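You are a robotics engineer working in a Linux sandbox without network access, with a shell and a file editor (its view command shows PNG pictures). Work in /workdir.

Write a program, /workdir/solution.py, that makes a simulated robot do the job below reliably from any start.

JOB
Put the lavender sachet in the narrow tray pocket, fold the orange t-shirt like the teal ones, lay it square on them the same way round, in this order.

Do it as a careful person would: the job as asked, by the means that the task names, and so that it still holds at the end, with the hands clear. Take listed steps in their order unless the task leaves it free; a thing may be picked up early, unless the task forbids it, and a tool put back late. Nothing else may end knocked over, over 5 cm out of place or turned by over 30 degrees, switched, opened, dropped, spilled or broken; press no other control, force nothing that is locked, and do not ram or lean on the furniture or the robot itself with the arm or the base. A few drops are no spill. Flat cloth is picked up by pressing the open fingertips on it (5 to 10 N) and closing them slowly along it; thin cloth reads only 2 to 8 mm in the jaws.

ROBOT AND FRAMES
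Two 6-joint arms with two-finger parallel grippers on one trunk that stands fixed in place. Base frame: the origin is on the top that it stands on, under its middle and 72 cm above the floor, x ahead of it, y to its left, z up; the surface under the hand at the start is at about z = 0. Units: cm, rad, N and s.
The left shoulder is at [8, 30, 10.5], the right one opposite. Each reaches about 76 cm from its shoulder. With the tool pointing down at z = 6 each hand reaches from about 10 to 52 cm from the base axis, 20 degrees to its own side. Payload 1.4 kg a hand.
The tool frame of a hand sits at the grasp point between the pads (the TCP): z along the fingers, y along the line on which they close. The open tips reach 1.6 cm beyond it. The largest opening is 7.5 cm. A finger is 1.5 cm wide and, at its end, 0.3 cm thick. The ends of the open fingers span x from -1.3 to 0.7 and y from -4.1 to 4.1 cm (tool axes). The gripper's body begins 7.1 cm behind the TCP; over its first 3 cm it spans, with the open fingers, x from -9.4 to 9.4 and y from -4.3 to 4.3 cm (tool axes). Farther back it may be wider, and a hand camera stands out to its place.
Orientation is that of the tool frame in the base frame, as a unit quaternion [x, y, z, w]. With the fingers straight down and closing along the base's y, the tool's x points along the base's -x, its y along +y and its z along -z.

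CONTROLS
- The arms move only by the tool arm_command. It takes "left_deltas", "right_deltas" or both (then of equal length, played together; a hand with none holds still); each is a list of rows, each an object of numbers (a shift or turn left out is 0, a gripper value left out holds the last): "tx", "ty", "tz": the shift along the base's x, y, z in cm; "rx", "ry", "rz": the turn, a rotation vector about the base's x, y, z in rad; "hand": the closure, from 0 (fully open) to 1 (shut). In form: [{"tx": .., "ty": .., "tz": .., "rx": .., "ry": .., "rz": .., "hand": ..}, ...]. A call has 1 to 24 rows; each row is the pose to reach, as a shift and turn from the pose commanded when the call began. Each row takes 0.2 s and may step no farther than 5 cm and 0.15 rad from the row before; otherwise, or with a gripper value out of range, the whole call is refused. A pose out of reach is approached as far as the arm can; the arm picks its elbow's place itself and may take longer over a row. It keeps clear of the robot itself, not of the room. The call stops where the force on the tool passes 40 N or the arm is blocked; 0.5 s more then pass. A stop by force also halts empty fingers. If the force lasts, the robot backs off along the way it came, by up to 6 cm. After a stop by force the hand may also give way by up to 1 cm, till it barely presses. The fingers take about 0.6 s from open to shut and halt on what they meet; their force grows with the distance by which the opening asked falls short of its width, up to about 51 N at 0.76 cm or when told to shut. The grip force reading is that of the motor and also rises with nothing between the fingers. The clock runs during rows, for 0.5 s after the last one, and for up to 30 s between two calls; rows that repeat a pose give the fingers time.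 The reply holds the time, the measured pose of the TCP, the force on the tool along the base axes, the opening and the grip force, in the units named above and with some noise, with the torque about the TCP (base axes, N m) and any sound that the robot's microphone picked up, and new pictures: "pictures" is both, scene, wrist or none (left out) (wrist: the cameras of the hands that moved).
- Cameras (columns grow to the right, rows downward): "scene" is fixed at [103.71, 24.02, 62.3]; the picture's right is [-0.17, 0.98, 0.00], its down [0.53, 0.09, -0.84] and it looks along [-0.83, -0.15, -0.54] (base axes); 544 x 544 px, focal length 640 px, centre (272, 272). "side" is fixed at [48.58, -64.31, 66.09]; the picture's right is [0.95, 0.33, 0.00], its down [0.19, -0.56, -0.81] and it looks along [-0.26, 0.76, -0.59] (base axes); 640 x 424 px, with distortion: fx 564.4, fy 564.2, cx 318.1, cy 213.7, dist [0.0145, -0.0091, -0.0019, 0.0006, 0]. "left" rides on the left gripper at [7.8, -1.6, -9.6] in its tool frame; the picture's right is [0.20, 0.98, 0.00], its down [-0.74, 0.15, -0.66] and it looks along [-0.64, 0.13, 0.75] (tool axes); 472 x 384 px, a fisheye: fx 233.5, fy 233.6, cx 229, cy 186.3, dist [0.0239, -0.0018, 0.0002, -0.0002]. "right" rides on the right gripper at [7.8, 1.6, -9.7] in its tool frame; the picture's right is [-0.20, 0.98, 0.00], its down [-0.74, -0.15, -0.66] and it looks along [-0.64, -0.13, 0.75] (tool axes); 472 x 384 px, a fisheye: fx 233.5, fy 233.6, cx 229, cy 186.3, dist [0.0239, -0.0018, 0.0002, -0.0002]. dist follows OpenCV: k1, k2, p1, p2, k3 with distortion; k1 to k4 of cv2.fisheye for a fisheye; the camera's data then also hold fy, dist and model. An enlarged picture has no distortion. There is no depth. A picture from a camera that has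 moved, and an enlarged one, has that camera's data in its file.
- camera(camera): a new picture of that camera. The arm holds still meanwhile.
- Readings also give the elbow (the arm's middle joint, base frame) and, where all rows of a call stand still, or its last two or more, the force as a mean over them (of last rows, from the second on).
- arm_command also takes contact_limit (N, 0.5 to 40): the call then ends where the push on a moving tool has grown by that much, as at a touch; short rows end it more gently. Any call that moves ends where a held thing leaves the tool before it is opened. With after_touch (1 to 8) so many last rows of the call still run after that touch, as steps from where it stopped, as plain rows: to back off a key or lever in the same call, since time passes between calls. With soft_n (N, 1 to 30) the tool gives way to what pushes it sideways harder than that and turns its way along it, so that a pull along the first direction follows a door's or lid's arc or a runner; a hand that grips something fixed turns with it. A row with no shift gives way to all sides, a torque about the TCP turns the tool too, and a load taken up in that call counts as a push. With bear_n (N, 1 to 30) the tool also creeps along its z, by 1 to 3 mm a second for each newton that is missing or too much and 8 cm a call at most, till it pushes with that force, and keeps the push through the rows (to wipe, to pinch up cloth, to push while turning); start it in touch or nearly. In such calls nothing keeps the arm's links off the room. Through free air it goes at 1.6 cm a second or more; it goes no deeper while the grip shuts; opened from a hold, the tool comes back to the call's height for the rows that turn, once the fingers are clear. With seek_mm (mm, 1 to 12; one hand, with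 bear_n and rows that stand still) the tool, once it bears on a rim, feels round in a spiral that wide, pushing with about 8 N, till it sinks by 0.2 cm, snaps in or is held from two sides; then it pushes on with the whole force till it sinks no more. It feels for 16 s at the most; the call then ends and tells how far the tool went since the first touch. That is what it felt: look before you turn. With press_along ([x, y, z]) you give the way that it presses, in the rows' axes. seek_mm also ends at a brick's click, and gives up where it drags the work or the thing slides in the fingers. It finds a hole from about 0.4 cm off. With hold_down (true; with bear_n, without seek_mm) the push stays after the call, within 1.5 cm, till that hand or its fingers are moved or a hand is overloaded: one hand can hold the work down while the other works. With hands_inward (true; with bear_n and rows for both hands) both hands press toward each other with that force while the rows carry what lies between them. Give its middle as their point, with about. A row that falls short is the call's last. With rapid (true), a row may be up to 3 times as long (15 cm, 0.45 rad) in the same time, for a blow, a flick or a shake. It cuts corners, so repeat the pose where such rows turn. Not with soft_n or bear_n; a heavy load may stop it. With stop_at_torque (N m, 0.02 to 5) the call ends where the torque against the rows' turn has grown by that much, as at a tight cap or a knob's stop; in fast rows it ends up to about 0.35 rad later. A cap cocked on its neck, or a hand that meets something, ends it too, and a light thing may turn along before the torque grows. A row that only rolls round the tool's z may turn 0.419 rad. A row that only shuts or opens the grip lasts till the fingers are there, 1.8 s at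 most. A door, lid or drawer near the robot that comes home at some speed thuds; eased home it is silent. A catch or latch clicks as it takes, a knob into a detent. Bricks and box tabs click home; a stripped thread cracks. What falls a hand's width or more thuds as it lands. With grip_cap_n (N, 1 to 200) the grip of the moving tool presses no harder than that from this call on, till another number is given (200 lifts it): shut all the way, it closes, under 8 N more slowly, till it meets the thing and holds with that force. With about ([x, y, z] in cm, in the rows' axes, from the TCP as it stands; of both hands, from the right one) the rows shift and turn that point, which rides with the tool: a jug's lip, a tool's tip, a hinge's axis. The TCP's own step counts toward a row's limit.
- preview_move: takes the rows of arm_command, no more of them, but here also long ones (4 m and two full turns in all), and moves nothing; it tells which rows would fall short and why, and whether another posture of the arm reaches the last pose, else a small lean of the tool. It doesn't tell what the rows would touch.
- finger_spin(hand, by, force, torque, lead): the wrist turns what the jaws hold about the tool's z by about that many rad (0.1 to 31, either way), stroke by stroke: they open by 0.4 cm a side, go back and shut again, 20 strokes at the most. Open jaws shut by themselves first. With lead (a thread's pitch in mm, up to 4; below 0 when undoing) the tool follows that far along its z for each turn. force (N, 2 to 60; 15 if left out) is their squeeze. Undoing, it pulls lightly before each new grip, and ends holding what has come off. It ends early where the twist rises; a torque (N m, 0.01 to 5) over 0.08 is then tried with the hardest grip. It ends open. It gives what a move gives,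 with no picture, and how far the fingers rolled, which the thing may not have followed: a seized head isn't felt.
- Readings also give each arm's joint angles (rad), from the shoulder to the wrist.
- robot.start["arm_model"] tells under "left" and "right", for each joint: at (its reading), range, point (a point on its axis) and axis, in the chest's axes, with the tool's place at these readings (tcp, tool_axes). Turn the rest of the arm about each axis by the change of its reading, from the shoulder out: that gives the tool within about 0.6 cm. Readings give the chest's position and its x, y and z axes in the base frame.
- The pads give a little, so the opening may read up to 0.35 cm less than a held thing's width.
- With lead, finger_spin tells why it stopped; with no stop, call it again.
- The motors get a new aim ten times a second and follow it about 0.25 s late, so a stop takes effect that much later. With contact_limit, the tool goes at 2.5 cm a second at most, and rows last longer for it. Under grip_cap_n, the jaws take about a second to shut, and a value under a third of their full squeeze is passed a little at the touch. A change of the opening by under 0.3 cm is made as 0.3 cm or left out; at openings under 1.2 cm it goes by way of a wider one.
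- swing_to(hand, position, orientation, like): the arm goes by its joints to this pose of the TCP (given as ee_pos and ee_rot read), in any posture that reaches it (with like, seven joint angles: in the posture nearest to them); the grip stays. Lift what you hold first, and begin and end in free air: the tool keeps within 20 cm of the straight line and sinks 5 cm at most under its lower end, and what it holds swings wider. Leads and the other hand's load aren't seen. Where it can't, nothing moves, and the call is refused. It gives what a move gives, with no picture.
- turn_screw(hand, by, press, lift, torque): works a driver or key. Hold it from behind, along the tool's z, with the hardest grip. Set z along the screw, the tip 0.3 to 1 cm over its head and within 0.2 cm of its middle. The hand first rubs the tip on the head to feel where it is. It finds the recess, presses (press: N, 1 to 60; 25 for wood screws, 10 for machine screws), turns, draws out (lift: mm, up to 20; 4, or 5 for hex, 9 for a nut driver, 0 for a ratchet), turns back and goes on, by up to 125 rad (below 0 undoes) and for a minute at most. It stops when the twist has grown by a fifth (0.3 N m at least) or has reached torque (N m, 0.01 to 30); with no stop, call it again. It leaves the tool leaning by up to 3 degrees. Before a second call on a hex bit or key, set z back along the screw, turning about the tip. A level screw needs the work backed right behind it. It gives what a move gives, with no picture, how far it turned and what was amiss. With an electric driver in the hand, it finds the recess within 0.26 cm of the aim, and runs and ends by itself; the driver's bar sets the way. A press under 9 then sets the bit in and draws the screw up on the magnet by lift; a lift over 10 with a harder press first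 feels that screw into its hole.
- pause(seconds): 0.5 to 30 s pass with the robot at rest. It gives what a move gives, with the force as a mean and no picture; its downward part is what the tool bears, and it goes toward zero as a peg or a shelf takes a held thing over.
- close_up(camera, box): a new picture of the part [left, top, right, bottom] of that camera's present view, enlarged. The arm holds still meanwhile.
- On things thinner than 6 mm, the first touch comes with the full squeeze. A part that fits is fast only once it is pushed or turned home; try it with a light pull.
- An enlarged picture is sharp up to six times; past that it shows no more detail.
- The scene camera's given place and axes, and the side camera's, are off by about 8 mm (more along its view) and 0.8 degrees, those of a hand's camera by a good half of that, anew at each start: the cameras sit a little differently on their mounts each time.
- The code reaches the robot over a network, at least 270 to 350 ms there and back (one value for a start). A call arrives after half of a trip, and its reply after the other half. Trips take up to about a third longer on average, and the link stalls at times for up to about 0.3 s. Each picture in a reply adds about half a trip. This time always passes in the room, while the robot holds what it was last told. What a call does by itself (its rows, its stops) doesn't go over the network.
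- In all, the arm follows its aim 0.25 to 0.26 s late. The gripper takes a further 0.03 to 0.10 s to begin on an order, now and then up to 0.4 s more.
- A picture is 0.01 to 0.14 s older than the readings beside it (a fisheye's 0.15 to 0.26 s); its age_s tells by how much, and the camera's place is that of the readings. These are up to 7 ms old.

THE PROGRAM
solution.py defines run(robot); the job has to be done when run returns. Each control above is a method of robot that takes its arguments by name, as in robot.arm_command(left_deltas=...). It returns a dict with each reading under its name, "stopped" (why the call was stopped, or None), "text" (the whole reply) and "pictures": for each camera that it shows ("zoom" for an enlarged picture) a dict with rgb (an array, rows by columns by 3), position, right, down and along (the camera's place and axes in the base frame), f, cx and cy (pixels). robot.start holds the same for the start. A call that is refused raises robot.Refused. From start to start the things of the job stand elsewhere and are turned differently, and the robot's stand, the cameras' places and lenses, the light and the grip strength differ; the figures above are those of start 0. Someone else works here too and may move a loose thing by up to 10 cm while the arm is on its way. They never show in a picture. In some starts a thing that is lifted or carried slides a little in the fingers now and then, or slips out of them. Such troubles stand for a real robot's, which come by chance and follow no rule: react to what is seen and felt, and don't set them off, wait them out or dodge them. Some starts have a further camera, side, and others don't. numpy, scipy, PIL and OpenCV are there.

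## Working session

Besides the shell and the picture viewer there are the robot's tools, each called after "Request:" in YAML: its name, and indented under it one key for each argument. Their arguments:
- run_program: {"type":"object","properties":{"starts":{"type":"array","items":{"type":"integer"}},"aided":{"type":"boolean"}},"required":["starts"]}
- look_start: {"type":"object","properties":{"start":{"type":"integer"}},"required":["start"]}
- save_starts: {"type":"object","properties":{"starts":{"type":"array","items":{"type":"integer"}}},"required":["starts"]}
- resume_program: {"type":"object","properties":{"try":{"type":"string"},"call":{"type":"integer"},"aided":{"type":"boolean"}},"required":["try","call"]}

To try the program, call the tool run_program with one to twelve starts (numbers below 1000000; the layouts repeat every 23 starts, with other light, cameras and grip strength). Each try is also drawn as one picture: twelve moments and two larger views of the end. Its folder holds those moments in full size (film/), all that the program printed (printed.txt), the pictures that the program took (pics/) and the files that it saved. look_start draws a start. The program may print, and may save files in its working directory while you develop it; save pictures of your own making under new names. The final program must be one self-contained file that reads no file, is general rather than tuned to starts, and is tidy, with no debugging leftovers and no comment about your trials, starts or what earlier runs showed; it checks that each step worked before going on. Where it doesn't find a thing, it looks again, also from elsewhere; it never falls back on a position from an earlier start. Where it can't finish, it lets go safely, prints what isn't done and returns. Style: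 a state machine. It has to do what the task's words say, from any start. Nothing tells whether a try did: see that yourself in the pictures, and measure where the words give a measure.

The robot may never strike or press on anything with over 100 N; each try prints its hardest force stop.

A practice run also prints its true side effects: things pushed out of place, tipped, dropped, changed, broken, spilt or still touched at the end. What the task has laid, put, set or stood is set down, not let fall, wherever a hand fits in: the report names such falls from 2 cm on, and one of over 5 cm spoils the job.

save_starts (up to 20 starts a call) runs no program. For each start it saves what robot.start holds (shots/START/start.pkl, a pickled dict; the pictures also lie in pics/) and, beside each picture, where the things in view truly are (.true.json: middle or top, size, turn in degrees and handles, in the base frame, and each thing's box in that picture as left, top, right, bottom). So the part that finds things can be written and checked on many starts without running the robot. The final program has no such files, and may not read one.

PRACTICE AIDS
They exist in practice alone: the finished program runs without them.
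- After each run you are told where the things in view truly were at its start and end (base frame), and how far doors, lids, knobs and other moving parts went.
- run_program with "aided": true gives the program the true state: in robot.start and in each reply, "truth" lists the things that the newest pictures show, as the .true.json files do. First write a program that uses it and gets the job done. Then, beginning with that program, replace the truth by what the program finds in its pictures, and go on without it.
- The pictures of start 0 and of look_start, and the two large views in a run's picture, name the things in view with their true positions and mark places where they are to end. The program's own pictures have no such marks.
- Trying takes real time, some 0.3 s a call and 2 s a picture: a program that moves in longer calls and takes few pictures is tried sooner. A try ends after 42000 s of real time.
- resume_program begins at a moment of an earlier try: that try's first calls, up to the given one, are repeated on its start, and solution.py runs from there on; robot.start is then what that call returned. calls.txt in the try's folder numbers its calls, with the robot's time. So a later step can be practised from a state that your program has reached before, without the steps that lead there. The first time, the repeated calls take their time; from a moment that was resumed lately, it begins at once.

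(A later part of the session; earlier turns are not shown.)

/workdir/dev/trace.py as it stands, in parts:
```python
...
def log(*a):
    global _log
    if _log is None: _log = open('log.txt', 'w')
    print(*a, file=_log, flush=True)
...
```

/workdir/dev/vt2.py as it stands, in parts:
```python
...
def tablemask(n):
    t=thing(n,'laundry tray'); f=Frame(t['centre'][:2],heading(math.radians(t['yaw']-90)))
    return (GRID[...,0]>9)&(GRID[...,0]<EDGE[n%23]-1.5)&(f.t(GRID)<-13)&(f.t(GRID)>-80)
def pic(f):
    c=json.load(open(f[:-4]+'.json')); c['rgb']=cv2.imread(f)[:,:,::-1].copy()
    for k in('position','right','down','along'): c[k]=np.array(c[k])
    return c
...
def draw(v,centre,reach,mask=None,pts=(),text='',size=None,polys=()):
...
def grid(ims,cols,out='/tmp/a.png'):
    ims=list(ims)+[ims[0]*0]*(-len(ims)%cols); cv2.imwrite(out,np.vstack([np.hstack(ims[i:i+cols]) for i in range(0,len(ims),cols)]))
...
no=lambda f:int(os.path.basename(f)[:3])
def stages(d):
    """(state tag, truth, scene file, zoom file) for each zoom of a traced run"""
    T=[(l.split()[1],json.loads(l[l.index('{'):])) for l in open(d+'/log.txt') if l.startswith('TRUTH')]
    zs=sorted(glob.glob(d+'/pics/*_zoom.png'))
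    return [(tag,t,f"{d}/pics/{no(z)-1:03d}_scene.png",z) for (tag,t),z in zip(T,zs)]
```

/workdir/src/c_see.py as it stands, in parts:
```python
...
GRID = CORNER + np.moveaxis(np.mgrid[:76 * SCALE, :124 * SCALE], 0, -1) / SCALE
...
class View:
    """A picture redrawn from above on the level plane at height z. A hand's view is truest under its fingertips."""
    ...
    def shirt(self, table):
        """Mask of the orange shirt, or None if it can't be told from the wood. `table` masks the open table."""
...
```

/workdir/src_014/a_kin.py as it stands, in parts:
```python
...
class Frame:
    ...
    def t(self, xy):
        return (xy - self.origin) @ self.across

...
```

```bash
cd /workdir; cat build.sh dev/trace.py dev/v015.py dev/vt2.py sheet2.py dev/mock2.py; nproc
```

```text
#!/bin/bash
# build.sh [extra dev files]: no arguments = the final program
cd /workdir && cat src/a_kin.py src/b_arms.py src/c_see.py src/d_job.py "$@" > solution.py


# ================= dev trace (not part of the final program)
import json, os, time, traceback
_log = None
def log(*a):
    global _log
    if _log is None: _log = open('log.txt', 'w')
    print(*a, file=_log, flush=True)
def start_no(): return int(os.getcwd().split('start')[-1].split('_')[0])
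r1 = lambda v: np.round(np.asarray(v, float), 1).tolist()
class Stop(Exception): pass
LIMIT = 260
DEV = {'truth': [], 'calls': 0}
def true(name, top=False):
    c = [t for t in DEV['truth'] if name in t['name']]
    return max(c, key=lambda t: t.get('centre', [0, 0, 0])[2]) if c else None

_send = Arms.send
def send(self, rows, options):
    t = time.time(); n = max(map(len, rows.values()))
    g = gap(*(spheres(h, *(tuple(np.array([r[k] for r in rows[h]]) for k in (0, 1)) if h in rows else self.aim[h])) for h in HANDS)).min()
    try: _send(self, rows, options)
    except Trouble as e:
        log('  FAULT', e, '|', self.reading['text'][:300].replace('\n', ' ')); raise
    finally:
        r = self.reading
        if r.get('truth'): DEV['truth'] = r['truth']
        log(f"[{r['time_s']:.1f} real {time.time() - t:.0f}] n{n} gap{g:.1f}", *(f"{h[0]} cmd{r1(rows[h][-1][0])} at{r1(self.pose(h)[0])} Fz{r[h + '_force'][2]} w{self.width(h)}" for h in rows), '/'.join(r.get('pictures') or ()) if options.get('pictures') else '')
    if r['time_s'] > LIMIT: raise Stop
Arms.send = send

def zoom(job, tag):
    s = true('orange'); p = job.arms.reading['pictures'].get('scene')
    if s is None or p is None: return
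    log('TRUTH', tag, job.arms.reading['time_s'], json.dumps(s))
    u = project(job.eyes.picture('scene'), np.array(s['corners'] + s['own_corners']))
    lo, hi = np.clip(u.min(0) - 35, 0, 500), np.clip(u.max(0) + 35, 40, 543)
    job.arms.robot.close_up(camera='scene', box=[int(v) for v in (*lo, *hi)])

_move = Arms.move
def move(self, *steps, **k):
    _move(self, *steps, **k)
    if k.get('look') == 'scene' and DEV['job'].table is not None and DEV.get('touched'):
        DEV['touched'] = False; zoom(DEV['job'], DEV['state'])
Arms.move = move

_carry = Handling.carry
def carry(self, *steps, **k):
    DEV['touched'] = True; _carry(self, *steps, **k)
Handling.carry = carry

_close = Handling.look_closely
def look_closely(self, hand, grip, z=0.2, reach=4.0):
    seen = grip.point; _close(self, hand, grip, z, reach); s = true('orange'); R = self.arms.aim[hand][1]; err = ''
    if grip.corner and s:
        oc = np.array(s['own_corners'])[:, :2]; i = norm(oc - grip.point).argmin(); err = f'corner{i} scene_err {r1(seen - oc[i])} wrist_err {r1(grip.point - oc[i])}'
    log('  GRIP', hand, r1(grip.point), 'moved', r1(grip.point - seen), err, 'yaw', round(math.degrees(angle(-R[:, 0]))), 'z', np.round(R[:, 2], 2).tolist())
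Handling.look_closely = look_closely

_pile = Job.set_pile
def set_pile(self, pile):
    _pile(self, pile); t = true('teal'); po = true('pocket')
    if t and po:
        f = Frame(t['centre'][:2], heading(math.radians(t['yaw'] - 90))); c = pile.point(-PILE[0] / 2)
        log('  PILE err s', r1(f.s(c)), 't', r1(f.t(c)), 'yaw', r1(math.degrees(wrap(angle(pile.along) - angle(f.along)))), 'pocket', r1(f.s(self.pocket.origin) - f.s(np.array(po['top'][:2]))))
Job.set_pile = set_pile

_measure = Job.measure
def measure(self, outline):
    c = _measure(self, outline); s = true('orange')
    log('  MEASURE hem', r1(self.shirt.origin), 'dir', r1(math.degrees(angle(self.shirt.along))), 'len', r1(self.length), 'width', r1(norm(c['left'] - c['right'])), 'area', round(area(outline.cloth)),
        'neck s,t', s and r1([self.shirt.s(np.array(s['neck'][:2])), self.shirt.t(np.array(s['neck'][:2]))]))
    return c
Job.measure = measure

_half = Job.half_width
def half_width(self, outline, hand, stations):
    v = _half(self, outline, hand, stations); log('  half_width', hand, stations, v and r1(v)); return v
Job.half_width = half_width

_pocket = Job.find_pocket
def find_pocket(self):
    _pocket(self); po = true('pocket')
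    if po:
        f = Frame(po['top'][:2], heading(math.radians(po['yaw'] - 90))); log('  POCKET err s', r1(f.s(self.pocket.origin)), 'yaw', r1(math.degrees(wrap(angle(self.pocket.along) - angle(f.along)))))
Job.find_pocket = find_pocket

def traced(name):
    f = getattr(Job, name)
    def g(self):
        DEV['state'] = name; log('STATE', name)
        try: return f(self)
        except Trouble as e: log('TROUBLE', name, e); DEV['touched'] = True; raise
    g.__name__ = name; setattr(Job, name, g)

def verdict():
    s, t, sa, po = true('orange'), true('teal'), true('sachet'), true('pocket')
    if not (s and t): return
    f = Frame(t['centre'][:2], heading(math.radians(t['yaw'] - 90))); q = np.array(s['corners'] + s['own_corners'] + [s['neck']])
    log('END', json.dumps(DEV['truth']))
    log('VERDICT s', r1(f.s(q[:4, :2])), 't', r1(f.t(q[:4, :2])), 'top', s['top_z'], 'neck', r1([f.s(q[8, :2]), f.t(q[8, :2]), q[8, 2]]), 'own', [r1([f.s(p[:2]), f.t(p[:2]), p[2]]) for p in q[4:8]])

def variants(job, n): pass

def run(robot):
    DEV['truth'] = robot.start.get('truth', [])
    try:
        job = DEV['job'] = Job(robot); variants(job, start_no())
        for name in ('survey', 'stow_sachet', 'check_sachet', 'take_first_sleeve', 'spread_by_sleeves', 'spread_by_hem', 'check_flat', 'fold_sides', 'fold_in_half', 'stack', 'check_stack'):
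            if getattr(Job, name).__qualname__.startswith('Job') or name in DEV.get('retrace', ()): traced(name)
        job.run()
    except Stop: log('STOP'); print('time limit')
    except Exception as e: log('CRASH', traceback.format_exc()); print('crash', str(e)[:80])
    verdict()

ORDER = [0, 1, 2, 3, 4, 5, 8, 10, 12, 14, 20, 15]
def variants(job, n):
    v = ORDER.index(n) if n in ORDER else n
    sleeve = lambda ahead, crease: Part((27, 30, 33), 30, 18.7, 12.4, crease, ahead, 2.8, 1.7)
    job.PARTS = ((Part((4, 7), 7, 15.0, 11.6, 8.0, 0.0, 2.5, 1.3), sleeve(1.5, 9.0)),
                 (Part((7, 10), 10, 15.0, 11.8, 7.6, 0.0, 2.5, 1.3), sleeve(3.0, 9.0)),
                 (Part((12, 14), 14, 15.0, 12.0, 7.8, 0.0, 2.5, 1.3), Part((2, 4), 3.5, 15.0, 10.4, 8.0, 0.0, 2.5, 1.3), sleeve(0.0, 9.4)))[v % 3]
    job.DIP, job.MORE_DIP, job.BITE = ((0.2, 0.25, 4.0), (0.32, 0.0, 4.0), (0.2, 0.25, 3.2), (0.1, 0.3, 4.4))[v % 4]
    log('VARIANT folds', v % 3, 'gather', job.DIP, job.MORE_DIP, job.BITE)

def check_stack(self):
    self.park()
    for s, yaw in ((-7, 0.0), (-11.5, -1.3)):
        self.arms.move({'left': To(at(self.pile.point(s), 13), tool(angle(self.pile.along) + yaw), WIDE_OPEN)}, look='wrist')
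    self.park()
    self.done('pile')
Job.check_stack = check_stack
DEV['retrace'] = ('check_stack',)
LIMIT = 290
"""helpers for offline vision tests (src version)"""
import sys,glob,json,re,time,pickle,os
for f in ('a_kin','b_arms','c_see'): exec(open(f'/workdir/src/{f}.py').read())
EDGE={0:62,1:62,2:62,3:62,4:62,5:67,6:62,7:62,8:62,9:60,10:67,11:62,12:62,13:59,14:62,15:54.5,16:67,17:62,18:59,19:62,20:62,21:62,22:62}
ORDER=[0,1,2,3,4,5,8,10,12,14,20,15]
def things(n): return json.load(open(f'/workdir/shots/{n%23}/pics/000_scene.true.json'))['things']
def thing(n,name): return max((t for t in things(n) if name in t['name']),key=lambda t:t.get('centre',[0,0,0])[2])
def tablemask(n):
    t=thing(n,'laundry tray'); f=Frame(t['centre'][:2],heading(math.radians(t['yaw']-90)))
    return (GRID[...,0]>9)&(GRID[...,0]<EDGE[n%23]-1.5)&(f.t(GRID)<-13)&(f.t(GRID)>-80)
def pic(f):
    c=json.load(open(f[:-4]+'.json')); c['rgb']=cv2.imread(f)[:,:,::-1].copy()
    for k in('position','right','down','along'): c[k]=np.array(c[k])
    return c
def tip(c,h):
    s=SIDE[h]; C=np.array([[.2*s,.98,0],[-.74,.15*s,-.66],[-.64,.13*s,.75]]); R=np.array([c['right'],c['down'],c['along']]).T@C
    U,_,V=np.linalg.svd(R); R=U@V
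    return c['position']+R@[-7.8,1.6*s,11.25],R
_m={}
def handview(n,f,z):
    h='left' if 'left' in os.path.basename(f) else 'right'; c=pic(f); p,R=tip(c,h); d=os.path.dirname(f)
    if (d,h) not in _m:
        c0=pic(f'{d}/000_{h}.png'); e=mount_error(c0,*tip(c0,h),7.5); _m[d,h]=np.zeros(3) if e is None else e
    c['position']=c['position']+R@_m[d,h]; return View(c,z,p)
def draw(v,centre,reach,mask=None,pts=(),text='',size=None,polys=()):
    im=(np.clip(v.rgb,0,1)*255).astype(np.uint8)[:,:,::-1].copy(); im[~v.seen]//=3
    px=lambda p:tuple(int(round(x)) for x in ((np.asarray(p)[:2]-CORNER)*SCALE)[::-1])
    if mask is not None: cv2.drawContours(im,cv2.findContours(mask.astype(np.uint8),cv2.RETR_LIST,cv2.CHAIN_APPROX_NONE)[0],-1,(255,0,0),1)
    for P,col in polys: cv2.polylines(im,[np.array([px(p) for p in P])],True,col,1)
    for p,col in pts:
        if p is not None: cv2.circle(im,px(p),2,col,-1)
    r=int(reach*SCALE); c=px(centre); im=cv2.copyMakeBorder(im,300,300,300,300,0)[c[1]+300-r:c[1]+300+r,c[0]+300-r:c[0]+300+r][::-1,::-1].copy()
    if size: im=cv2.resize(im,(size,size),interpolation=cv2.INTER_AREA if size<2*r else cv2.INTER_LINEAR)
    cv2.putText(im,text,(2,11),0,.4,(0,0,0),3); cv2.putText(im,text,(2,11),0,.4,(255,255,255),1); return im
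def rect(f,size): return [f.point(a*size[0]/2,b*size[1]/2) for a,b in((1,1),(1,-1),(-1,-1),(-1,1))]
def grid(ims,cols,out='/tmp/a.png'):
    ims=list(ims)+[ims[0]*0]*(-len(ims)%cols); cv2.imwrite(out,np.vstack([np.hstack(ims[i:i+cols]) for i in range(0,len(ims),cols)]))
def truths(d): return {l.split()[1]:json.loads(l[l.index('{'):]) for l in open(d+'/log.txt') if l.startswith('TRUTH')}
no=lambda f:int(os.path.basename(f)[:3])
def stages(d):
    """(state tag, truth, scene file, zoom file) for each zoom of a traced run"""
    T=[(l.split()[1],json.loads(l[l.index('{'):])) for l in open(d+'/log.txt') if l.startswith('TRUTH')]
    zs=sorted(glob.glob(d+'/pics/*_zoom.png'))
    return [(tag,t,f"{d}/pics/{no(z)-1:03d}_scene.png",z) for (tag,t),z in zip(T,zs)]
"""sheet2.py out cell run tags starts... : one row per start; tags = comma list of tag[:index] of the traced zooms"""
import sys,glob,json,os,numpy as np,cv2
out,cell,run,tags=sys.argv[1],int(sys.argv[2]),sys.argv[3],sys.argv[4].split(',')
rows=[]
for n in sys.argv[5:]:
    d=f'runs/{run}_start{n}'; T=[l.split()[1] for l in open(d+'/log.txt') if l.startswith('TRUTH')]; zs=sorted(glob.glob(d+'/pics/*_zoom.png')); ims=[]
    for t in tags:
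        name,_,i=t.partition(':'); c=np.zeros((int(cell*.85),cell,3),np.uint8); fs=[z for k,z in zip(T,zs) if k==name]
        try:
            f=fs[int(i or 0)]; im=cv2.imread(f); s=min(cell/im.shape[1],c.shape[0]/im.shape[0]); im=cv2.resize(im,None,fx=s,fy=s,interpolation=cv2.INTER_AREA)[:c.shape[0],:cell]; c[:im.shape[0],:im.shape[1]]=im
            for col,w in (((0,0,0),3),((255,255,255),1)): cv2.putText(c,n+':'+os.path.basename(f)[:3],(2,12),0,.45,col,w)
        except IndexError: pass
        ims.append(c)
    rows.append(np.hstack(ims))
k=int(os.environ.get('K',1)); rows+=[rows[0]*0]*(-len(rows)%k)
cv2.imwrite(out,np.vstack([np.hstack(rows[i:i+k]) for i in range(0,len(rows),k)]))
"""Kinematic stand-in with synthetic pictures; the shirt's shape is scripted from the job's state."""
import sys,pickle,json,os,time,io,contextlib,numpy as np,cv2
from scipy.spatial.transform import Rotation as Rot
sys.path[:0]=['/workdir']
import solution as S
EDGE={0:62,1:62,2:62,3:62,4:62,5:67,6:62,7:62,8:62,9:60,10:67,11:62,12:62,13:59,14:62,15:54.5,16:67,17:62,18:59,19:62,20:62,21:62,22:62}
def rect(c,yaw,l,w): f=S.Frame(c[:2],S.heading(yaw)); return np.array([f.point(a*l/2,b*w/2) for a,b in((1,1),(1,-1),(-1,-1),(-1,1))])
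class Mock:
    class Refused(Exception): pass
    def __init__(s,n):
        s.n=n; s.start=pickle.load(open(f'/workdir/shots/{n}/start.pkl','rb')); s.T=json.load(open(f'/workdir/shots/{n}/pics/000_scene.true.json'))['things']; s.start['truth']=s.T
        s.t=0; s.cmd={h:(np.array(s.start[h+'_ee_pos']),Rot.from_quat(s.start[h+'_ee_rot'])) for h in S.HANDS}; s.notes={}; s.q={}; s.w={h:7.5 for h in S.HANDS}
        s.mount={h:(s.cmd[h][1].inv().apply(np.array(s.start['pictures'][h]['position'])-s.cmd[h][0]),{k:s.cmd[h][1].inv().apply(s.start['pictures'][h][k]) for k in('right','down','along')}) for h in S.HANDS}
        get=lambda k:max((t for t in s.T if k in t['name']),key=lambda t:t.get('centre',[0,0,0])[2]); s.pile=get('teal'); s.sachet=dict(get('sachet')); s.heap=get('orange'); s.stage='heap'; s.folded=set(); s.rays={}
    def cloth(s):
        job=S.DEV['job']; y=job.lane
        if s.stage=='heap':
            c=np.array(s.heap['centre'][:2]); k=np.array(s.heap['own_corners'][2][:2]); d=S.unit(k-c); e=S.left_of(d)
            return np.array([k,c+4*d+7*e,c-9*d+6*e,c-9*d-6*e,c+4*d-7*e]),0
        if s.stage=='one': y=s.cmd['left'][0][1]-17; return np.array([[25,y-6.5],[34,y-6.5],[38,y+10],[25,y+10]]),0
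        far=min(55,job.table_edge-3.5)
        if s.stage=='spread': return np.array([[far-26,y-15],[far-5,y-15],[far,y-23],[far,y+22],[far-5,y+15],[far-26,y+15]]),0
        if s.stage=='piled': return rect(s.pile['centre'],np.radians(s.pile['yaw']-90),22,18.5),6.5
        if s.stage=='half': return rect([s.hem+9,y],0,22,18.4),1
        side=lambda h:np.array(([[0,9.2],[38.7,9.2],[39.7,7.5],[42,5.5]] if (h,1) in s.folded else ([[0,9.2],[10,9.5]] if (h,0) in s.folded else [[0,15]])+[[24,15],[24,19],[35,19],[39.7,7.5],[42,5.5]]))*[1,S.SIDE[h]]
        return np.vstack([side('left'),side('right')[::-1]])+[s.hem,y],0
    def render(s,name):
        p=dict(s.start['pictures'][name])
        if name!='scene':
            c,R=s.cmd[name]; p['position']=c+R.apply(s.mount[name][0]); p.update({k:R.apply(v) for k,v in s.mount[name][1].items()})
        H,W=p['rgb'].shape[:2]; v,u=np.mgrid[:H,:W]; x,y=(u-p['cx'])/p['f'],(v-p['cy'])/p['f']; z=np.ones_like(x)
        if name!='scene':
            td=np.hypot(x,y)+1e-9; t=td
            for _ in range(3): t=td/(1+p['dist'][0]*t*t+p['dist'][1]*t**4)
            x,y,z=x/td*np.sin(t),y/td*np.sin(t),np.cos(t)
        d=x[...,None]*np.array(p['right'])+y[...,None]*np.array(p['down'])+z[...,None]*np.array(p['along']); im=np.full((H,W,3),40,np.uint8); o=np.array(p['position'])
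        layers=[(np.array([[-10,-90],[EDGE[s.n%23],-90],[EDGE[s.n%23],90],[-10,90]]),0,(205,172,130)),(rect(s.pile['centre'],np.radians(s.pile['yaw']-90),22.1,17.5),3.8,(50,140,135)),
                (rect(s.sachet['centre'],np.radians(s.sachet['yaw']),6.2,4),1.4,(150,125,190))]
        if 'job' in S.DEV: layers.append((*s.cloth(),(220,135,75)))
        for poly,h,col in layers:
            k=(h-o[2])/np.minimum(d[...,2],-1e-3); g=((o[:2]+k[...,None]*d[...,:2]+[20,100])*8).astype(np.float32)
            m=np.zeros((1600,900),np.uint8); cv2.fillPoly(m,[np.round((poly+[20,100])*8).astype(np.int32)],1)
            im[cv2.remap(m,np.clip(g,-5,3000),None,cv2.INTER_NEAREST)>0]=col
        p['rgb']=np.clip(im+np.random.normal(0,2,im.shape),0,255).astype(np.uint8); return p
    def arm_command(s,pictures=None,**k):
        r={'stopped':None,'text':'','truth':s.T}; old=dict(s.cmd); n=max(len(k.get(h+'_deltas',[])) for h in old); assert n<=24; st=S.DEV['state']
        for i in range(n):
            tips={}
            for h in old:
                if h+'_deltas' in k:
                    w=k[h+'_deltas'][i]; p=old[h][0]+[w['tx'],w['ty'],w['tz']]; R=Rot.from_rotvec([w['rx'],w['ry'],w['rz']])*old[h][1]
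                    assert np.linalg.norm(p-s.cmd[h][0])<=5 and (R*s.cmd[h][1].inv()).magnitude()<=.15,(st,h,i); s.cmd[h]=(p,R)
                    was=s.w[h]; s.w[h]=max(7.5*(1-w['hand']),4.1 if st=='stow_sachet' else .3); tip=p+1.6*R.as_matrix()[:,2]
                    if st=='stow_sachet' and was<4.2<s.w[h]: s.sachet.update(centre=tip,yaw=np.degrees(S.angle(R.as_matrix()[:,0])))
                    if st=='take_first_sleeve' and was<.31 and tip[2]>20: s.stage='one'
                    if was<.31<s.w[h]:
                        if st=='spread_by_sleeves': s.stage='spread'
                        if st=='spread_by_hem': s.stage='flat'; s.hem=tip[0]-1.3
                        if st=='fold_sides': s.folded.add((h,int(tip[0]-s.hem>22)))
                        if st=='fold_in_half': s.stage='half'
                        if st=='stack': s.stage='piled'
                    if s.w[h]<.31<was: s.grabbed=dict(getattr(s,'grabbed',{}),**{h:tip[1]})
                M=s.cmd[h][1].as_matrix(); tips[h]=(s.cmd[h][0]+1.6*M[:,2],M); q=S.joints(h,*tips[h])
                if not ((q>S.Q_LOW-.02)&(q<S.Q_HIGH+.02)).all() and s.t>1: s.notes[st+' reach '+h[0]]=tips[h][0].round(0).tolist()
                if h in s.q and abs(q-s.q[h]).max()>.5: s.notes[st+' jump '+h[0]]=round(float(abs(q-s.q[h]).max()),2)
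                s.q[h]=q
            g=S.gap(*(S.spheres(h,*tips[h]) for h in S.HANDS))
            if g<1.0: s.notes[st+' gap']=min(round(float(g),1),s.notes.get(st+' gap',9))
        for h in old: r.update({h+'_ee_pos':s.cmd[h][0].round(2).tolist(),h+'_ee_rot':s.cmd[h][1].as_quat(),h+'_force':[0,0,0],h+'_grip_width':round(s.w[h],2)})
        r['pictures']={c:s.render(c) for c in (['scene'] if pictures in('scene','both') else [])+[h for h in old if pictures in('wrist','both') and h+'_deltas' in k]}
        s.t+=n*.2+.9; r['time_s']=s.t; return r
    def close_up(s,**k): s.t+=.55
def one(n):
    os.makedirs(f'/tmp/mock/start{n}',exist_ok=True); os.chdir(f'/tmp/mock/start{n}'); S._log=None; S.DEV.pop('job',0)
    m=Mock(n); t=time.time(); out=io.StringIO()
    with contextlib.redirect_stdout(out): S.run(m)
    return f"{n} sim {m.t:.0f} cpu {time.time()-t:.0f} {m.stage} {m.notes} {' | '.join(dict.fromkeys(out.getvalue().splitlines()))[:330]}"
if __name__=='__main__':
    import multiprocessing as mp
    with mp.Pool(2,maxtasksperchild=1) as P:
        for l in P.imap(one,[int(a) for a in sys.argv[1:]] or range(23)): print(l,flush=True)
2
```

```bash
cd /workdir; K=2 python sheet2.py /tmp/a.png 240 015 fold_sides:-1,stack:0,stack:1,check_stack:0 0 3 8 12 10 4; ls runs/015_start3 runs/015_start3/pics | head -100; grep -v TRUTH runs/015_start3/log.txt | cut -c1-220 | tail -75
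```

```text
runs/015_start3:
calls.txt
film
film.png
log.txt
pics
printed.txt
solution.py

runs/015_start3/pics:
000_left.json
000_left.png
000_right.json
000_right.png
000_scene.json
000_scene.png
000_side.json
000_side.png
001_scene.json
001_scene.png
002_left.json
002_left.png
003_left.json
003_left.png
005_scene.json
005_scene.png
006_left.json
006_left.png
013_left.json
013_left.png
015_scene.json
015_scene.png
016_left.json
016_left.png
019_scene.json
019_scene.png
020_zoom.json
020_zoom.png
021_right.json
021_right.png
029_scene.json
029_scene.png
030_zoom.json
030_zoom.png
031_left.json
031_left.png
031_right.json
031_right.png
039_scene.json
039_scene.png
040_zoom.json
040_zoom.png
041_left.json
041_left.png
046_scene.json
046_scene.png
047_zoom.json
047_zoom.png
048_left.json
048_left.png
053_scene.json
053_scene.png
054_zoom.json
054_zoom.png
055_right.json
055_right.png
060_scene.json
060_scene.png
061_zoom.json
061_zoom.png
062_right.json
062_right.png
067_scene.json
067_scene.png
068_zoom.json
068_zoom.png
069_left.json
069_left.png
069_right.json
069_right.png
074_scene.json
074_scene.png
075_zoom.json
075_zoom.png
076_left.json
076_left.png
076_right.json
076_right.png
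080_scene.json
080_scene.png
081_zoom.json
081_zoom.png
084_scene.json
084_scene.png
085_zoom.json
085_zoom.png
086_left.json
086_left.png
087_left.json
087_left.png
[84.2 real 82] n13 gap13.2 l cmd[33.9, 14.0, -0.9] at[34.1, 13.5, 0.1] Fz5.1 w0.37 r cmd[27.6, -11.9, -0.9] at[28.5, -11.0, 0.4] Fz8.8 w0.2 
[90.1 real 140] n24 gap13.2 l cmd[55.5, 9.9, 37.5] at[56.0, 9.5, 36.7] Fz-8.8 w0.37 r cmd[55.5, -16.6, 37.5] at[56.2, -16.3, 36.5] Fz-5.8 w0.2 
[94.1 real 97] n16 gap11.0 l cmd[19.0, 9.9, 1.4] at[19.4, 9.4, 1.5] Fz1.0 w0.37 r cmd[19.0, -16.6, 1.4] at[19.4, -15.9, 1.5] Fz0.5 w0.2 
[96.8 real 62] n7 gap11.0 l cmd[19.0, 9.9, 8.4] at[18.9, 10.3, 8.1] Fz-2.1 w2.75 r cmd[19.0, -16.6, 8.4] at[18.8, -16.6, 7.8] Fz-2.7 w2.79 
STATE check_flat
[98.8 real 7] n6 gap18.6 l cmd[26.0, 22.7, 19.0] at[26.0, 22.9, 18.7] Fz-3.3 w2.75 r cmd[26.0, -29.3, 19.0] at[25.9, -29.4, 19.1] Fz-2.2 w2.79 scene
  MEASURE hem [17.6, -2.8] dir -2.1 len 41.0 width 27.6 area 1314 neck s,t [40.7, 1.7]
STATE fold_sides
  half_width left (4, 7) 15.0
[101.9 real 7] n7 gap27.6 l cmd[25.1, 11.0, 4.8] at[25.3, 11.2, 5.1] Fz1.1 w3.37 left
  GRIP left [25.1, 11.4] moved [-0.0, -0.5]  yaw -2 z [-0.0, 0.0, -1.0]
[106.3 real 50] n13 gap28.2 l cmd[25.1, 10.6, -0.9] at[25.3, 9.8, 0.2] Fz7.3 w0.24 
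[108.6 real 45] n7 gap11.9 l cmd[24.7, 0.9, 1.3] at[24.8, 0.9, 1.4] Fz0.0 w0.24 
[110.8 real 42] n7 gap8.9 l cmd[24.6, -2.2, 8.3] at[24.9, -2.2, 7.6] Fz-2.2 w2.79 
STATE fold_sides
[113.2 real 6] n8 gap13.8 l cmd[26.0, 22.7, 19.0] at[26.0, 22.8, 18.5] Fz-2.7 w2.79 r cmd[26.0, -29.3, 19.0] at[25.9, -29.4, 19.1] Fz-2.0 w2.79 scene
  half_width left (4, 7) 9.1
  half_width left (27, 30, 33) 17.6
[116.5 real 7] n9 gap35.6 l cmd[48.1, 12.6, 4.8] at[48.3, 12.7, 5.7] Fz1.8 w3.5 left
  GRIP left [48.2, 13.6] moved [0.0, 0.0]  yaw -2 z [0.1, -0.0, -1.0]
[125.8 real 231] n13 gap35.6 l cmd[48.1, 12.6, -0.9] at[48.1, 12.3, 0.4] Fz4.5 w0.34 
[128.7 real 84] n10 gap18.8 l cmd[49.2, -0.8, 1.7] at[49.0, -0.6, 2.4] Fz-2.2 w0.34 
[130.9 real 57] n7 gap16.9 l cmd[49.0, -3.9, 8.7] at[49.0, -3.8, 7.4] Fz2.1 w2.86 
STATE fold_sides
[133.7 real 8] n10 gap19.4 l cmd[26.0, 22.7, 19.0] at[26.4, 22.6, 19.1] Fz1.8 w2.86 r cmd[26.0, -29.3, 19.0] at[25.9, -29.4, 19.2] Fz-1.3 w2.79 scene
  half_width left (4, 7) 9.1
  half_width left (27, 30, 33) 9.4
  half_width right (4, 7) 14.8
[136.6 real 8] n7 gap28.3 r cmd[24.0, -17.0, 4.8] at[24.1, -17.2, 5.3] Fz1.9 w3.4 right
  GRIP right [24.0, -17.6] moved [0.0, 0.2]  yaw -2 z [-0.0, -0.0, -1.0]
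[140.8 real 75] n13 gap29.0 r cmd[24.0, -16.8, -0.9] at[24.3, -16.2, 0.2] Fz9.7 w0.2 
[143.0 real 65] n7 gap10.8 r cmd[24.4, -7.0, 1.3] at[24.6, -7.0, 1.3] Fz-0.7 w0.2 
[145.2 real 31] n7 gap8.4 r cmd[24.5, -3.9, 8.3] at[24.9, -4.0, 7.8] Fz0.6 w2.75 
STATE fold_sides
[147.6 real 6] n8 gap12.7 l cmd[26.0, 22.7, 19.0] at[26.4, 22.6, 19.1] Fz1.2 w2.86 r cmd[26.0, -29.3, 19.0] at[26.4, -29.4, 18.4] Fz-2.7 w2.75 scene
  half_width left (4, 7) 8.7
  half_width left (27, 30, 33) 9.4
  half_width right (4, 7) 9.7
  half_width right (27, 30, 33) 18.0
[151.0 real 7] n9 gap36.5 r cmd[46.9, -21.0, 4.8] at[47.3, -21.4, 5.0] Fz-2.3 w3.47 right
  GRIP right [46.9, -22.0] moved [-0.0, -0.0]  yaw -2 z [-0.0, 0.0, -1.0]
[155.4 real 84] n13 gap37.7 r cmd[46.9, -21.0, -0.9] at[47.0, -21.0, 0.3] Fz5.9 w0.27 
[158.4 real 83] n11 gap19.7 r cmd[48.9, -6.7, 1.7] at[49.0, -6.4, 2.8] Fz0.8 w0.24 
[160.8 real 51] n7 gap16.7 r cmd[49.0, -3.6, 8.7] at[49.0, -4.0, 8.6] Fz2.6 w2.86 
STATE fold_sides
[163.6 real 13] n10 gap19.1 l cmd[26.0, 22.7, 19.0] at[26.4, 22.6, 19.1] Fz0.4 w2.86 r cmd[26.0, -29.3, 19.0] at[26.4, -29.3, 19.0] Fz1.4 w2.86 scene
  half_width left (4, 7) 8.7
  half_width left (27, 30, 33) 9.4
  half_width right (4, 7) 9.5
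  half_width right (27, 30, 33) 9.6
STATE fold_in_half
  MEASURE hem [16.8, -3.3] dir -0.4 len 41.7 width 15.7 area 779 neck s,t [41.4, 0.8]
[167.6 real 9] n12 gap5.1 l cmd[54.8, 4.1, 4.8] at[54.6, 4.2, 5.5] Fz-0.1 w4.83 r cmd[54.7, -11.1, 4.8] at[54.9, -11.5, 5.5] Fz0.6 w4.86 right/left
  GRIP left [58.3, 3.8] moved [2.0, -0.0]  yaw -68 z [0.18, -0.44, -0.88]
  GRIP right [59.2, -11.0] moved [3.0, -0.0]  yaw 67 z [0.19, 0.44, -0.88]
[172.6 real 101] n13 gap5.1 l cmd[56.8, 4.0, -0.9] at[57.0, 3.3, 1.0] Fz5.6 w0.34 r cmd[57.7, -11.1, -0.9] at[57.7, -10.4, 1.3] Fz2.2 w0.27 
[177.1 real 148] n18 gap4.7 l cmd[20.2, 4.3, 3.0] at[20.5, 3.6, 3.7] Fz2.6 w0.34 r cmd[20.1, -10.9, 3.0] at[20.4, -9.8, 4.0] Fz2.7 w0.27 
[179.3 real 83] n7 gap2.8 l cmd[17.1, 4.3, 10.0] at[17.2, 4.3, 9.3] Fz-2.6 w2.82 r cmd[17.0, -10.9, 10.0] at[17.1, -10.8, 9.4] Fz-3.6 w2.82 
STATE stack
[182.3 real 23] n11 gap6.6 l cmd[26.0, 22.7, 19.0] at[25.9, 22.7, 19.0] Fz-2.4 w2.82 r cmd[26.0, -29.3, 19.0] at[25.7, -29.0, 18.6] Fz-3.8 w2.82 scene
[185.9 real 10] n8 gap3.4 l cmd[21.6, 3.9, 5.1] at[21.9, 3.8, 5.7] Fz3.4 w5.92 r cmd[21.5, -11.5, 5.1] at[21.3, -11.8, 5.5] Fz1.1 w5.92 right/left
  GRIP left [21.6, 4.8] moved [-0.0, -0.6]  yaw 0 z [-0.0, -0.1, -1.0]
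  GRIP right [21.5, -12.6] moved [0.0, 0.4]  yaw 1 z [-0.2, 0.1, -0.98]
[190.4 real 136] n16 gap2.5 l cmd[21.5, 1.2, -0.2] at[21.7, 0.5, 0.9] Fz6.0 w0.82 r cmd[21.5, -9.0, -0.2] at[21.1, -8.7, 0.8] Fz6.8 w0.78 
[196.1 real 257] n24 gap5.7 l cmd[41.2, 36.9, 23.2] at[41.1, 36.6, 23.3] Fz-1.1 w0.75 r cmd[42.5, 26.2, 23.2] at[42.4, 26.1, 23.3] Fz-4.9 w0.71 
[197.7 real 58] n4 gap8.8 l cmd[41.2, 36.9, 22.2] at[41.2, 36.6, 22.5] Fz0.7 w0.75 r cmd[42.5, 26.2, 22.2] at[42.4, 26.0, 22.7] Fz-2.9 w0.71 scene
[202.0 real 180] n14 gap7.0 l cmd[24.9, 35.0, 5.5] at[25.2, 34.8, 5.7] Fz1.2 w0.78 r cmd[26.2, 24.3, 5.5] at[26.7, 24.5, 7.2] Fz1.3 w0.71 
[205.2 real 114] n12 gap7.7 l cmd[24.2, 41.5, 13.5] at[24.1, 41.2, 13.0] Fz-0.6 w3.16 r cmd[27.0, 17.8, 13.5] at[26.6, 17.9, 12.8] Fz-1.2 w3.2 
STATE check_stack
[208.6 real 21] n13 gap20.0 l cmd[26.0, 22.7, 19.0] at[26.1, 22.7, 18.7] Fz-3.3 w3.16 r cmd[26.0, -29.3, 19.0] at[26.5, -28.7, 19.2] Fz3.1 w3.2 scene
[211.1 real 6] n5 gap44.1 l cmd[35.1, 30.8, 13.0] at[34.8, 30.5, 12.8] Fz-2.7 w7.51 left
[214.4 real 9] n12 gap44.7 l cmd[30.7, 30.2, 13.0] at[30.6, 30.3, 12.8] Fz1.4 w7.51 left
[217.4 real 7] n10 gap41.8 l cmd[26.0, 22.7, 19.0] at[26.1, 22.5, 18.7] Fz-2.2 w7.51 r cmd[26.0, -29.3, 19.0] at[26.4, -28.7, 19.1] Fz2.3 w3.2 scene
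END [{"name": "lavender sachet", "centre": [46.8, 31.7, 1.7], "size": [6.2, 4.0, 2.2], "yaw": 94.0, "tilt": 0, "foot_top_z": [0.6, 2.8]}, {"name": "narrow tray pocket", "top": [46.7, 31.2, 0.6], "size": [22.4, 5.8], "yaw
VERDICT s [-10.7, -9.0, 10.3, 8.7] t [6.8, -10.2, -10.3, 10.5] top 8.6 neck [-10.3, -0.0, 5.2] own [[-4.8, -2.6, 5.4], [-6.7, 2.7, 5.6], [-1.0, 6.6, 5.8], [-0.9, -1.7, 5.6]]
```

View /tmp/a.png

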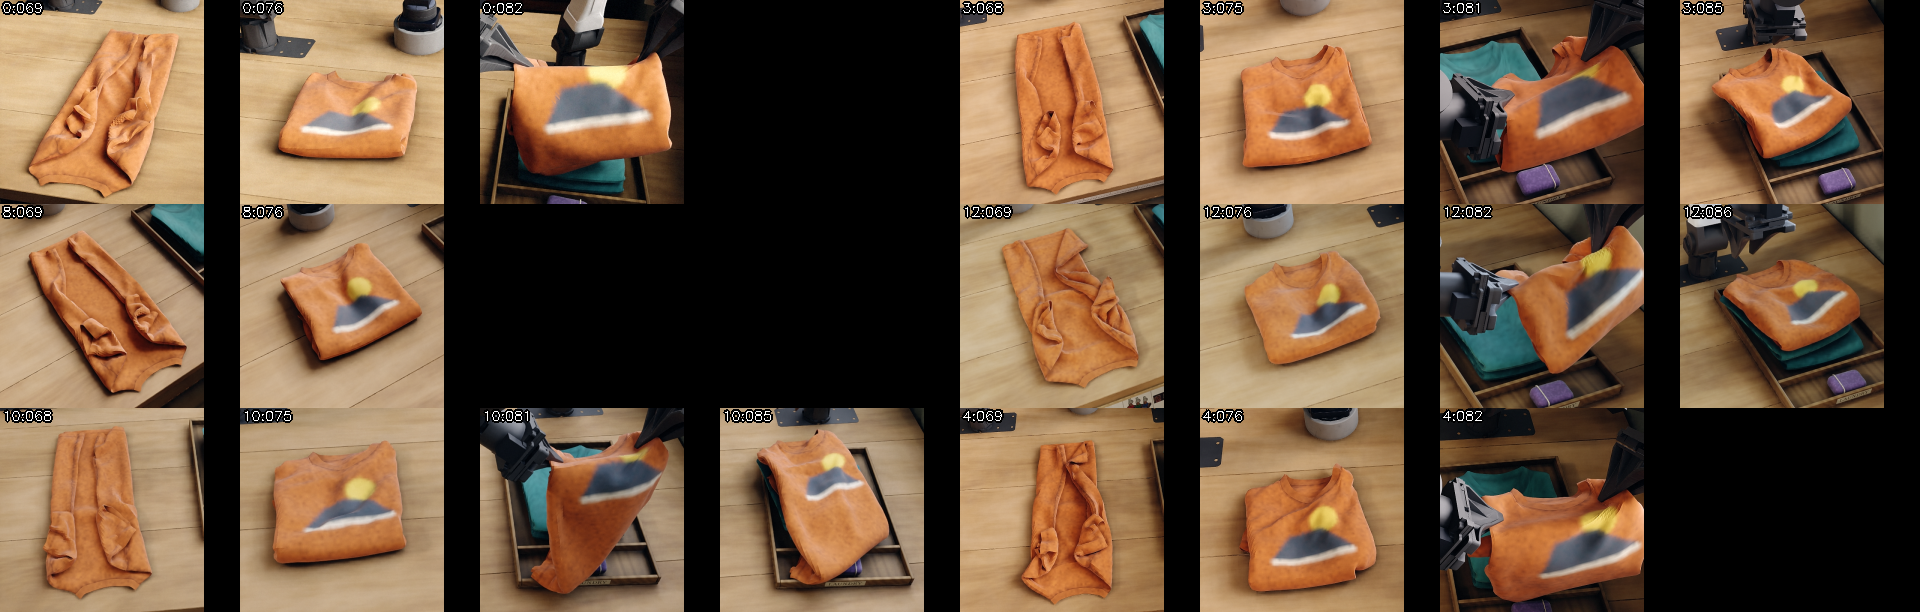

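```bash
cd /workdir; cat > /tmp/flat.py <<'EOF'
exec(open('/workdir/dev/vt2.py').read())
run=sys.argv[1]; tags=sys.argv[2].split(','); ims=[]
for n in map(int,sys.argv[3:]):
    d=f'runs/{run}_start{n}'
    if not os.path.exists(d+'/log.txt'): continue
    st=stages(d)
    for tg in tags:
        name,_,i=tg.partition(':'); c=[x for x in st if x[0]==name]
        try: tag,t,f,z=c[int(i or 0)]
        except IndexError: ims.append(np.zeros((310,310,3),np.uint8)); continue
        v=View(pic(f),0.4); m=v.shirt(tablemask(n))
        pts=[(p,(0,255,0)) for p in t['own_corners']]+[(t['neck'],(0,0,255))]
        ims.append(draw(v,GRID[m].mean(0),27,m,pts,f'{n}:{no(f)}',310))
grid(ims,6)
EOF
python /tmp/flat.py 015 check_flat:-1,fold_sides:-1 0 1 2 3 4 5 8 10 12
```

```text
(no output)
```

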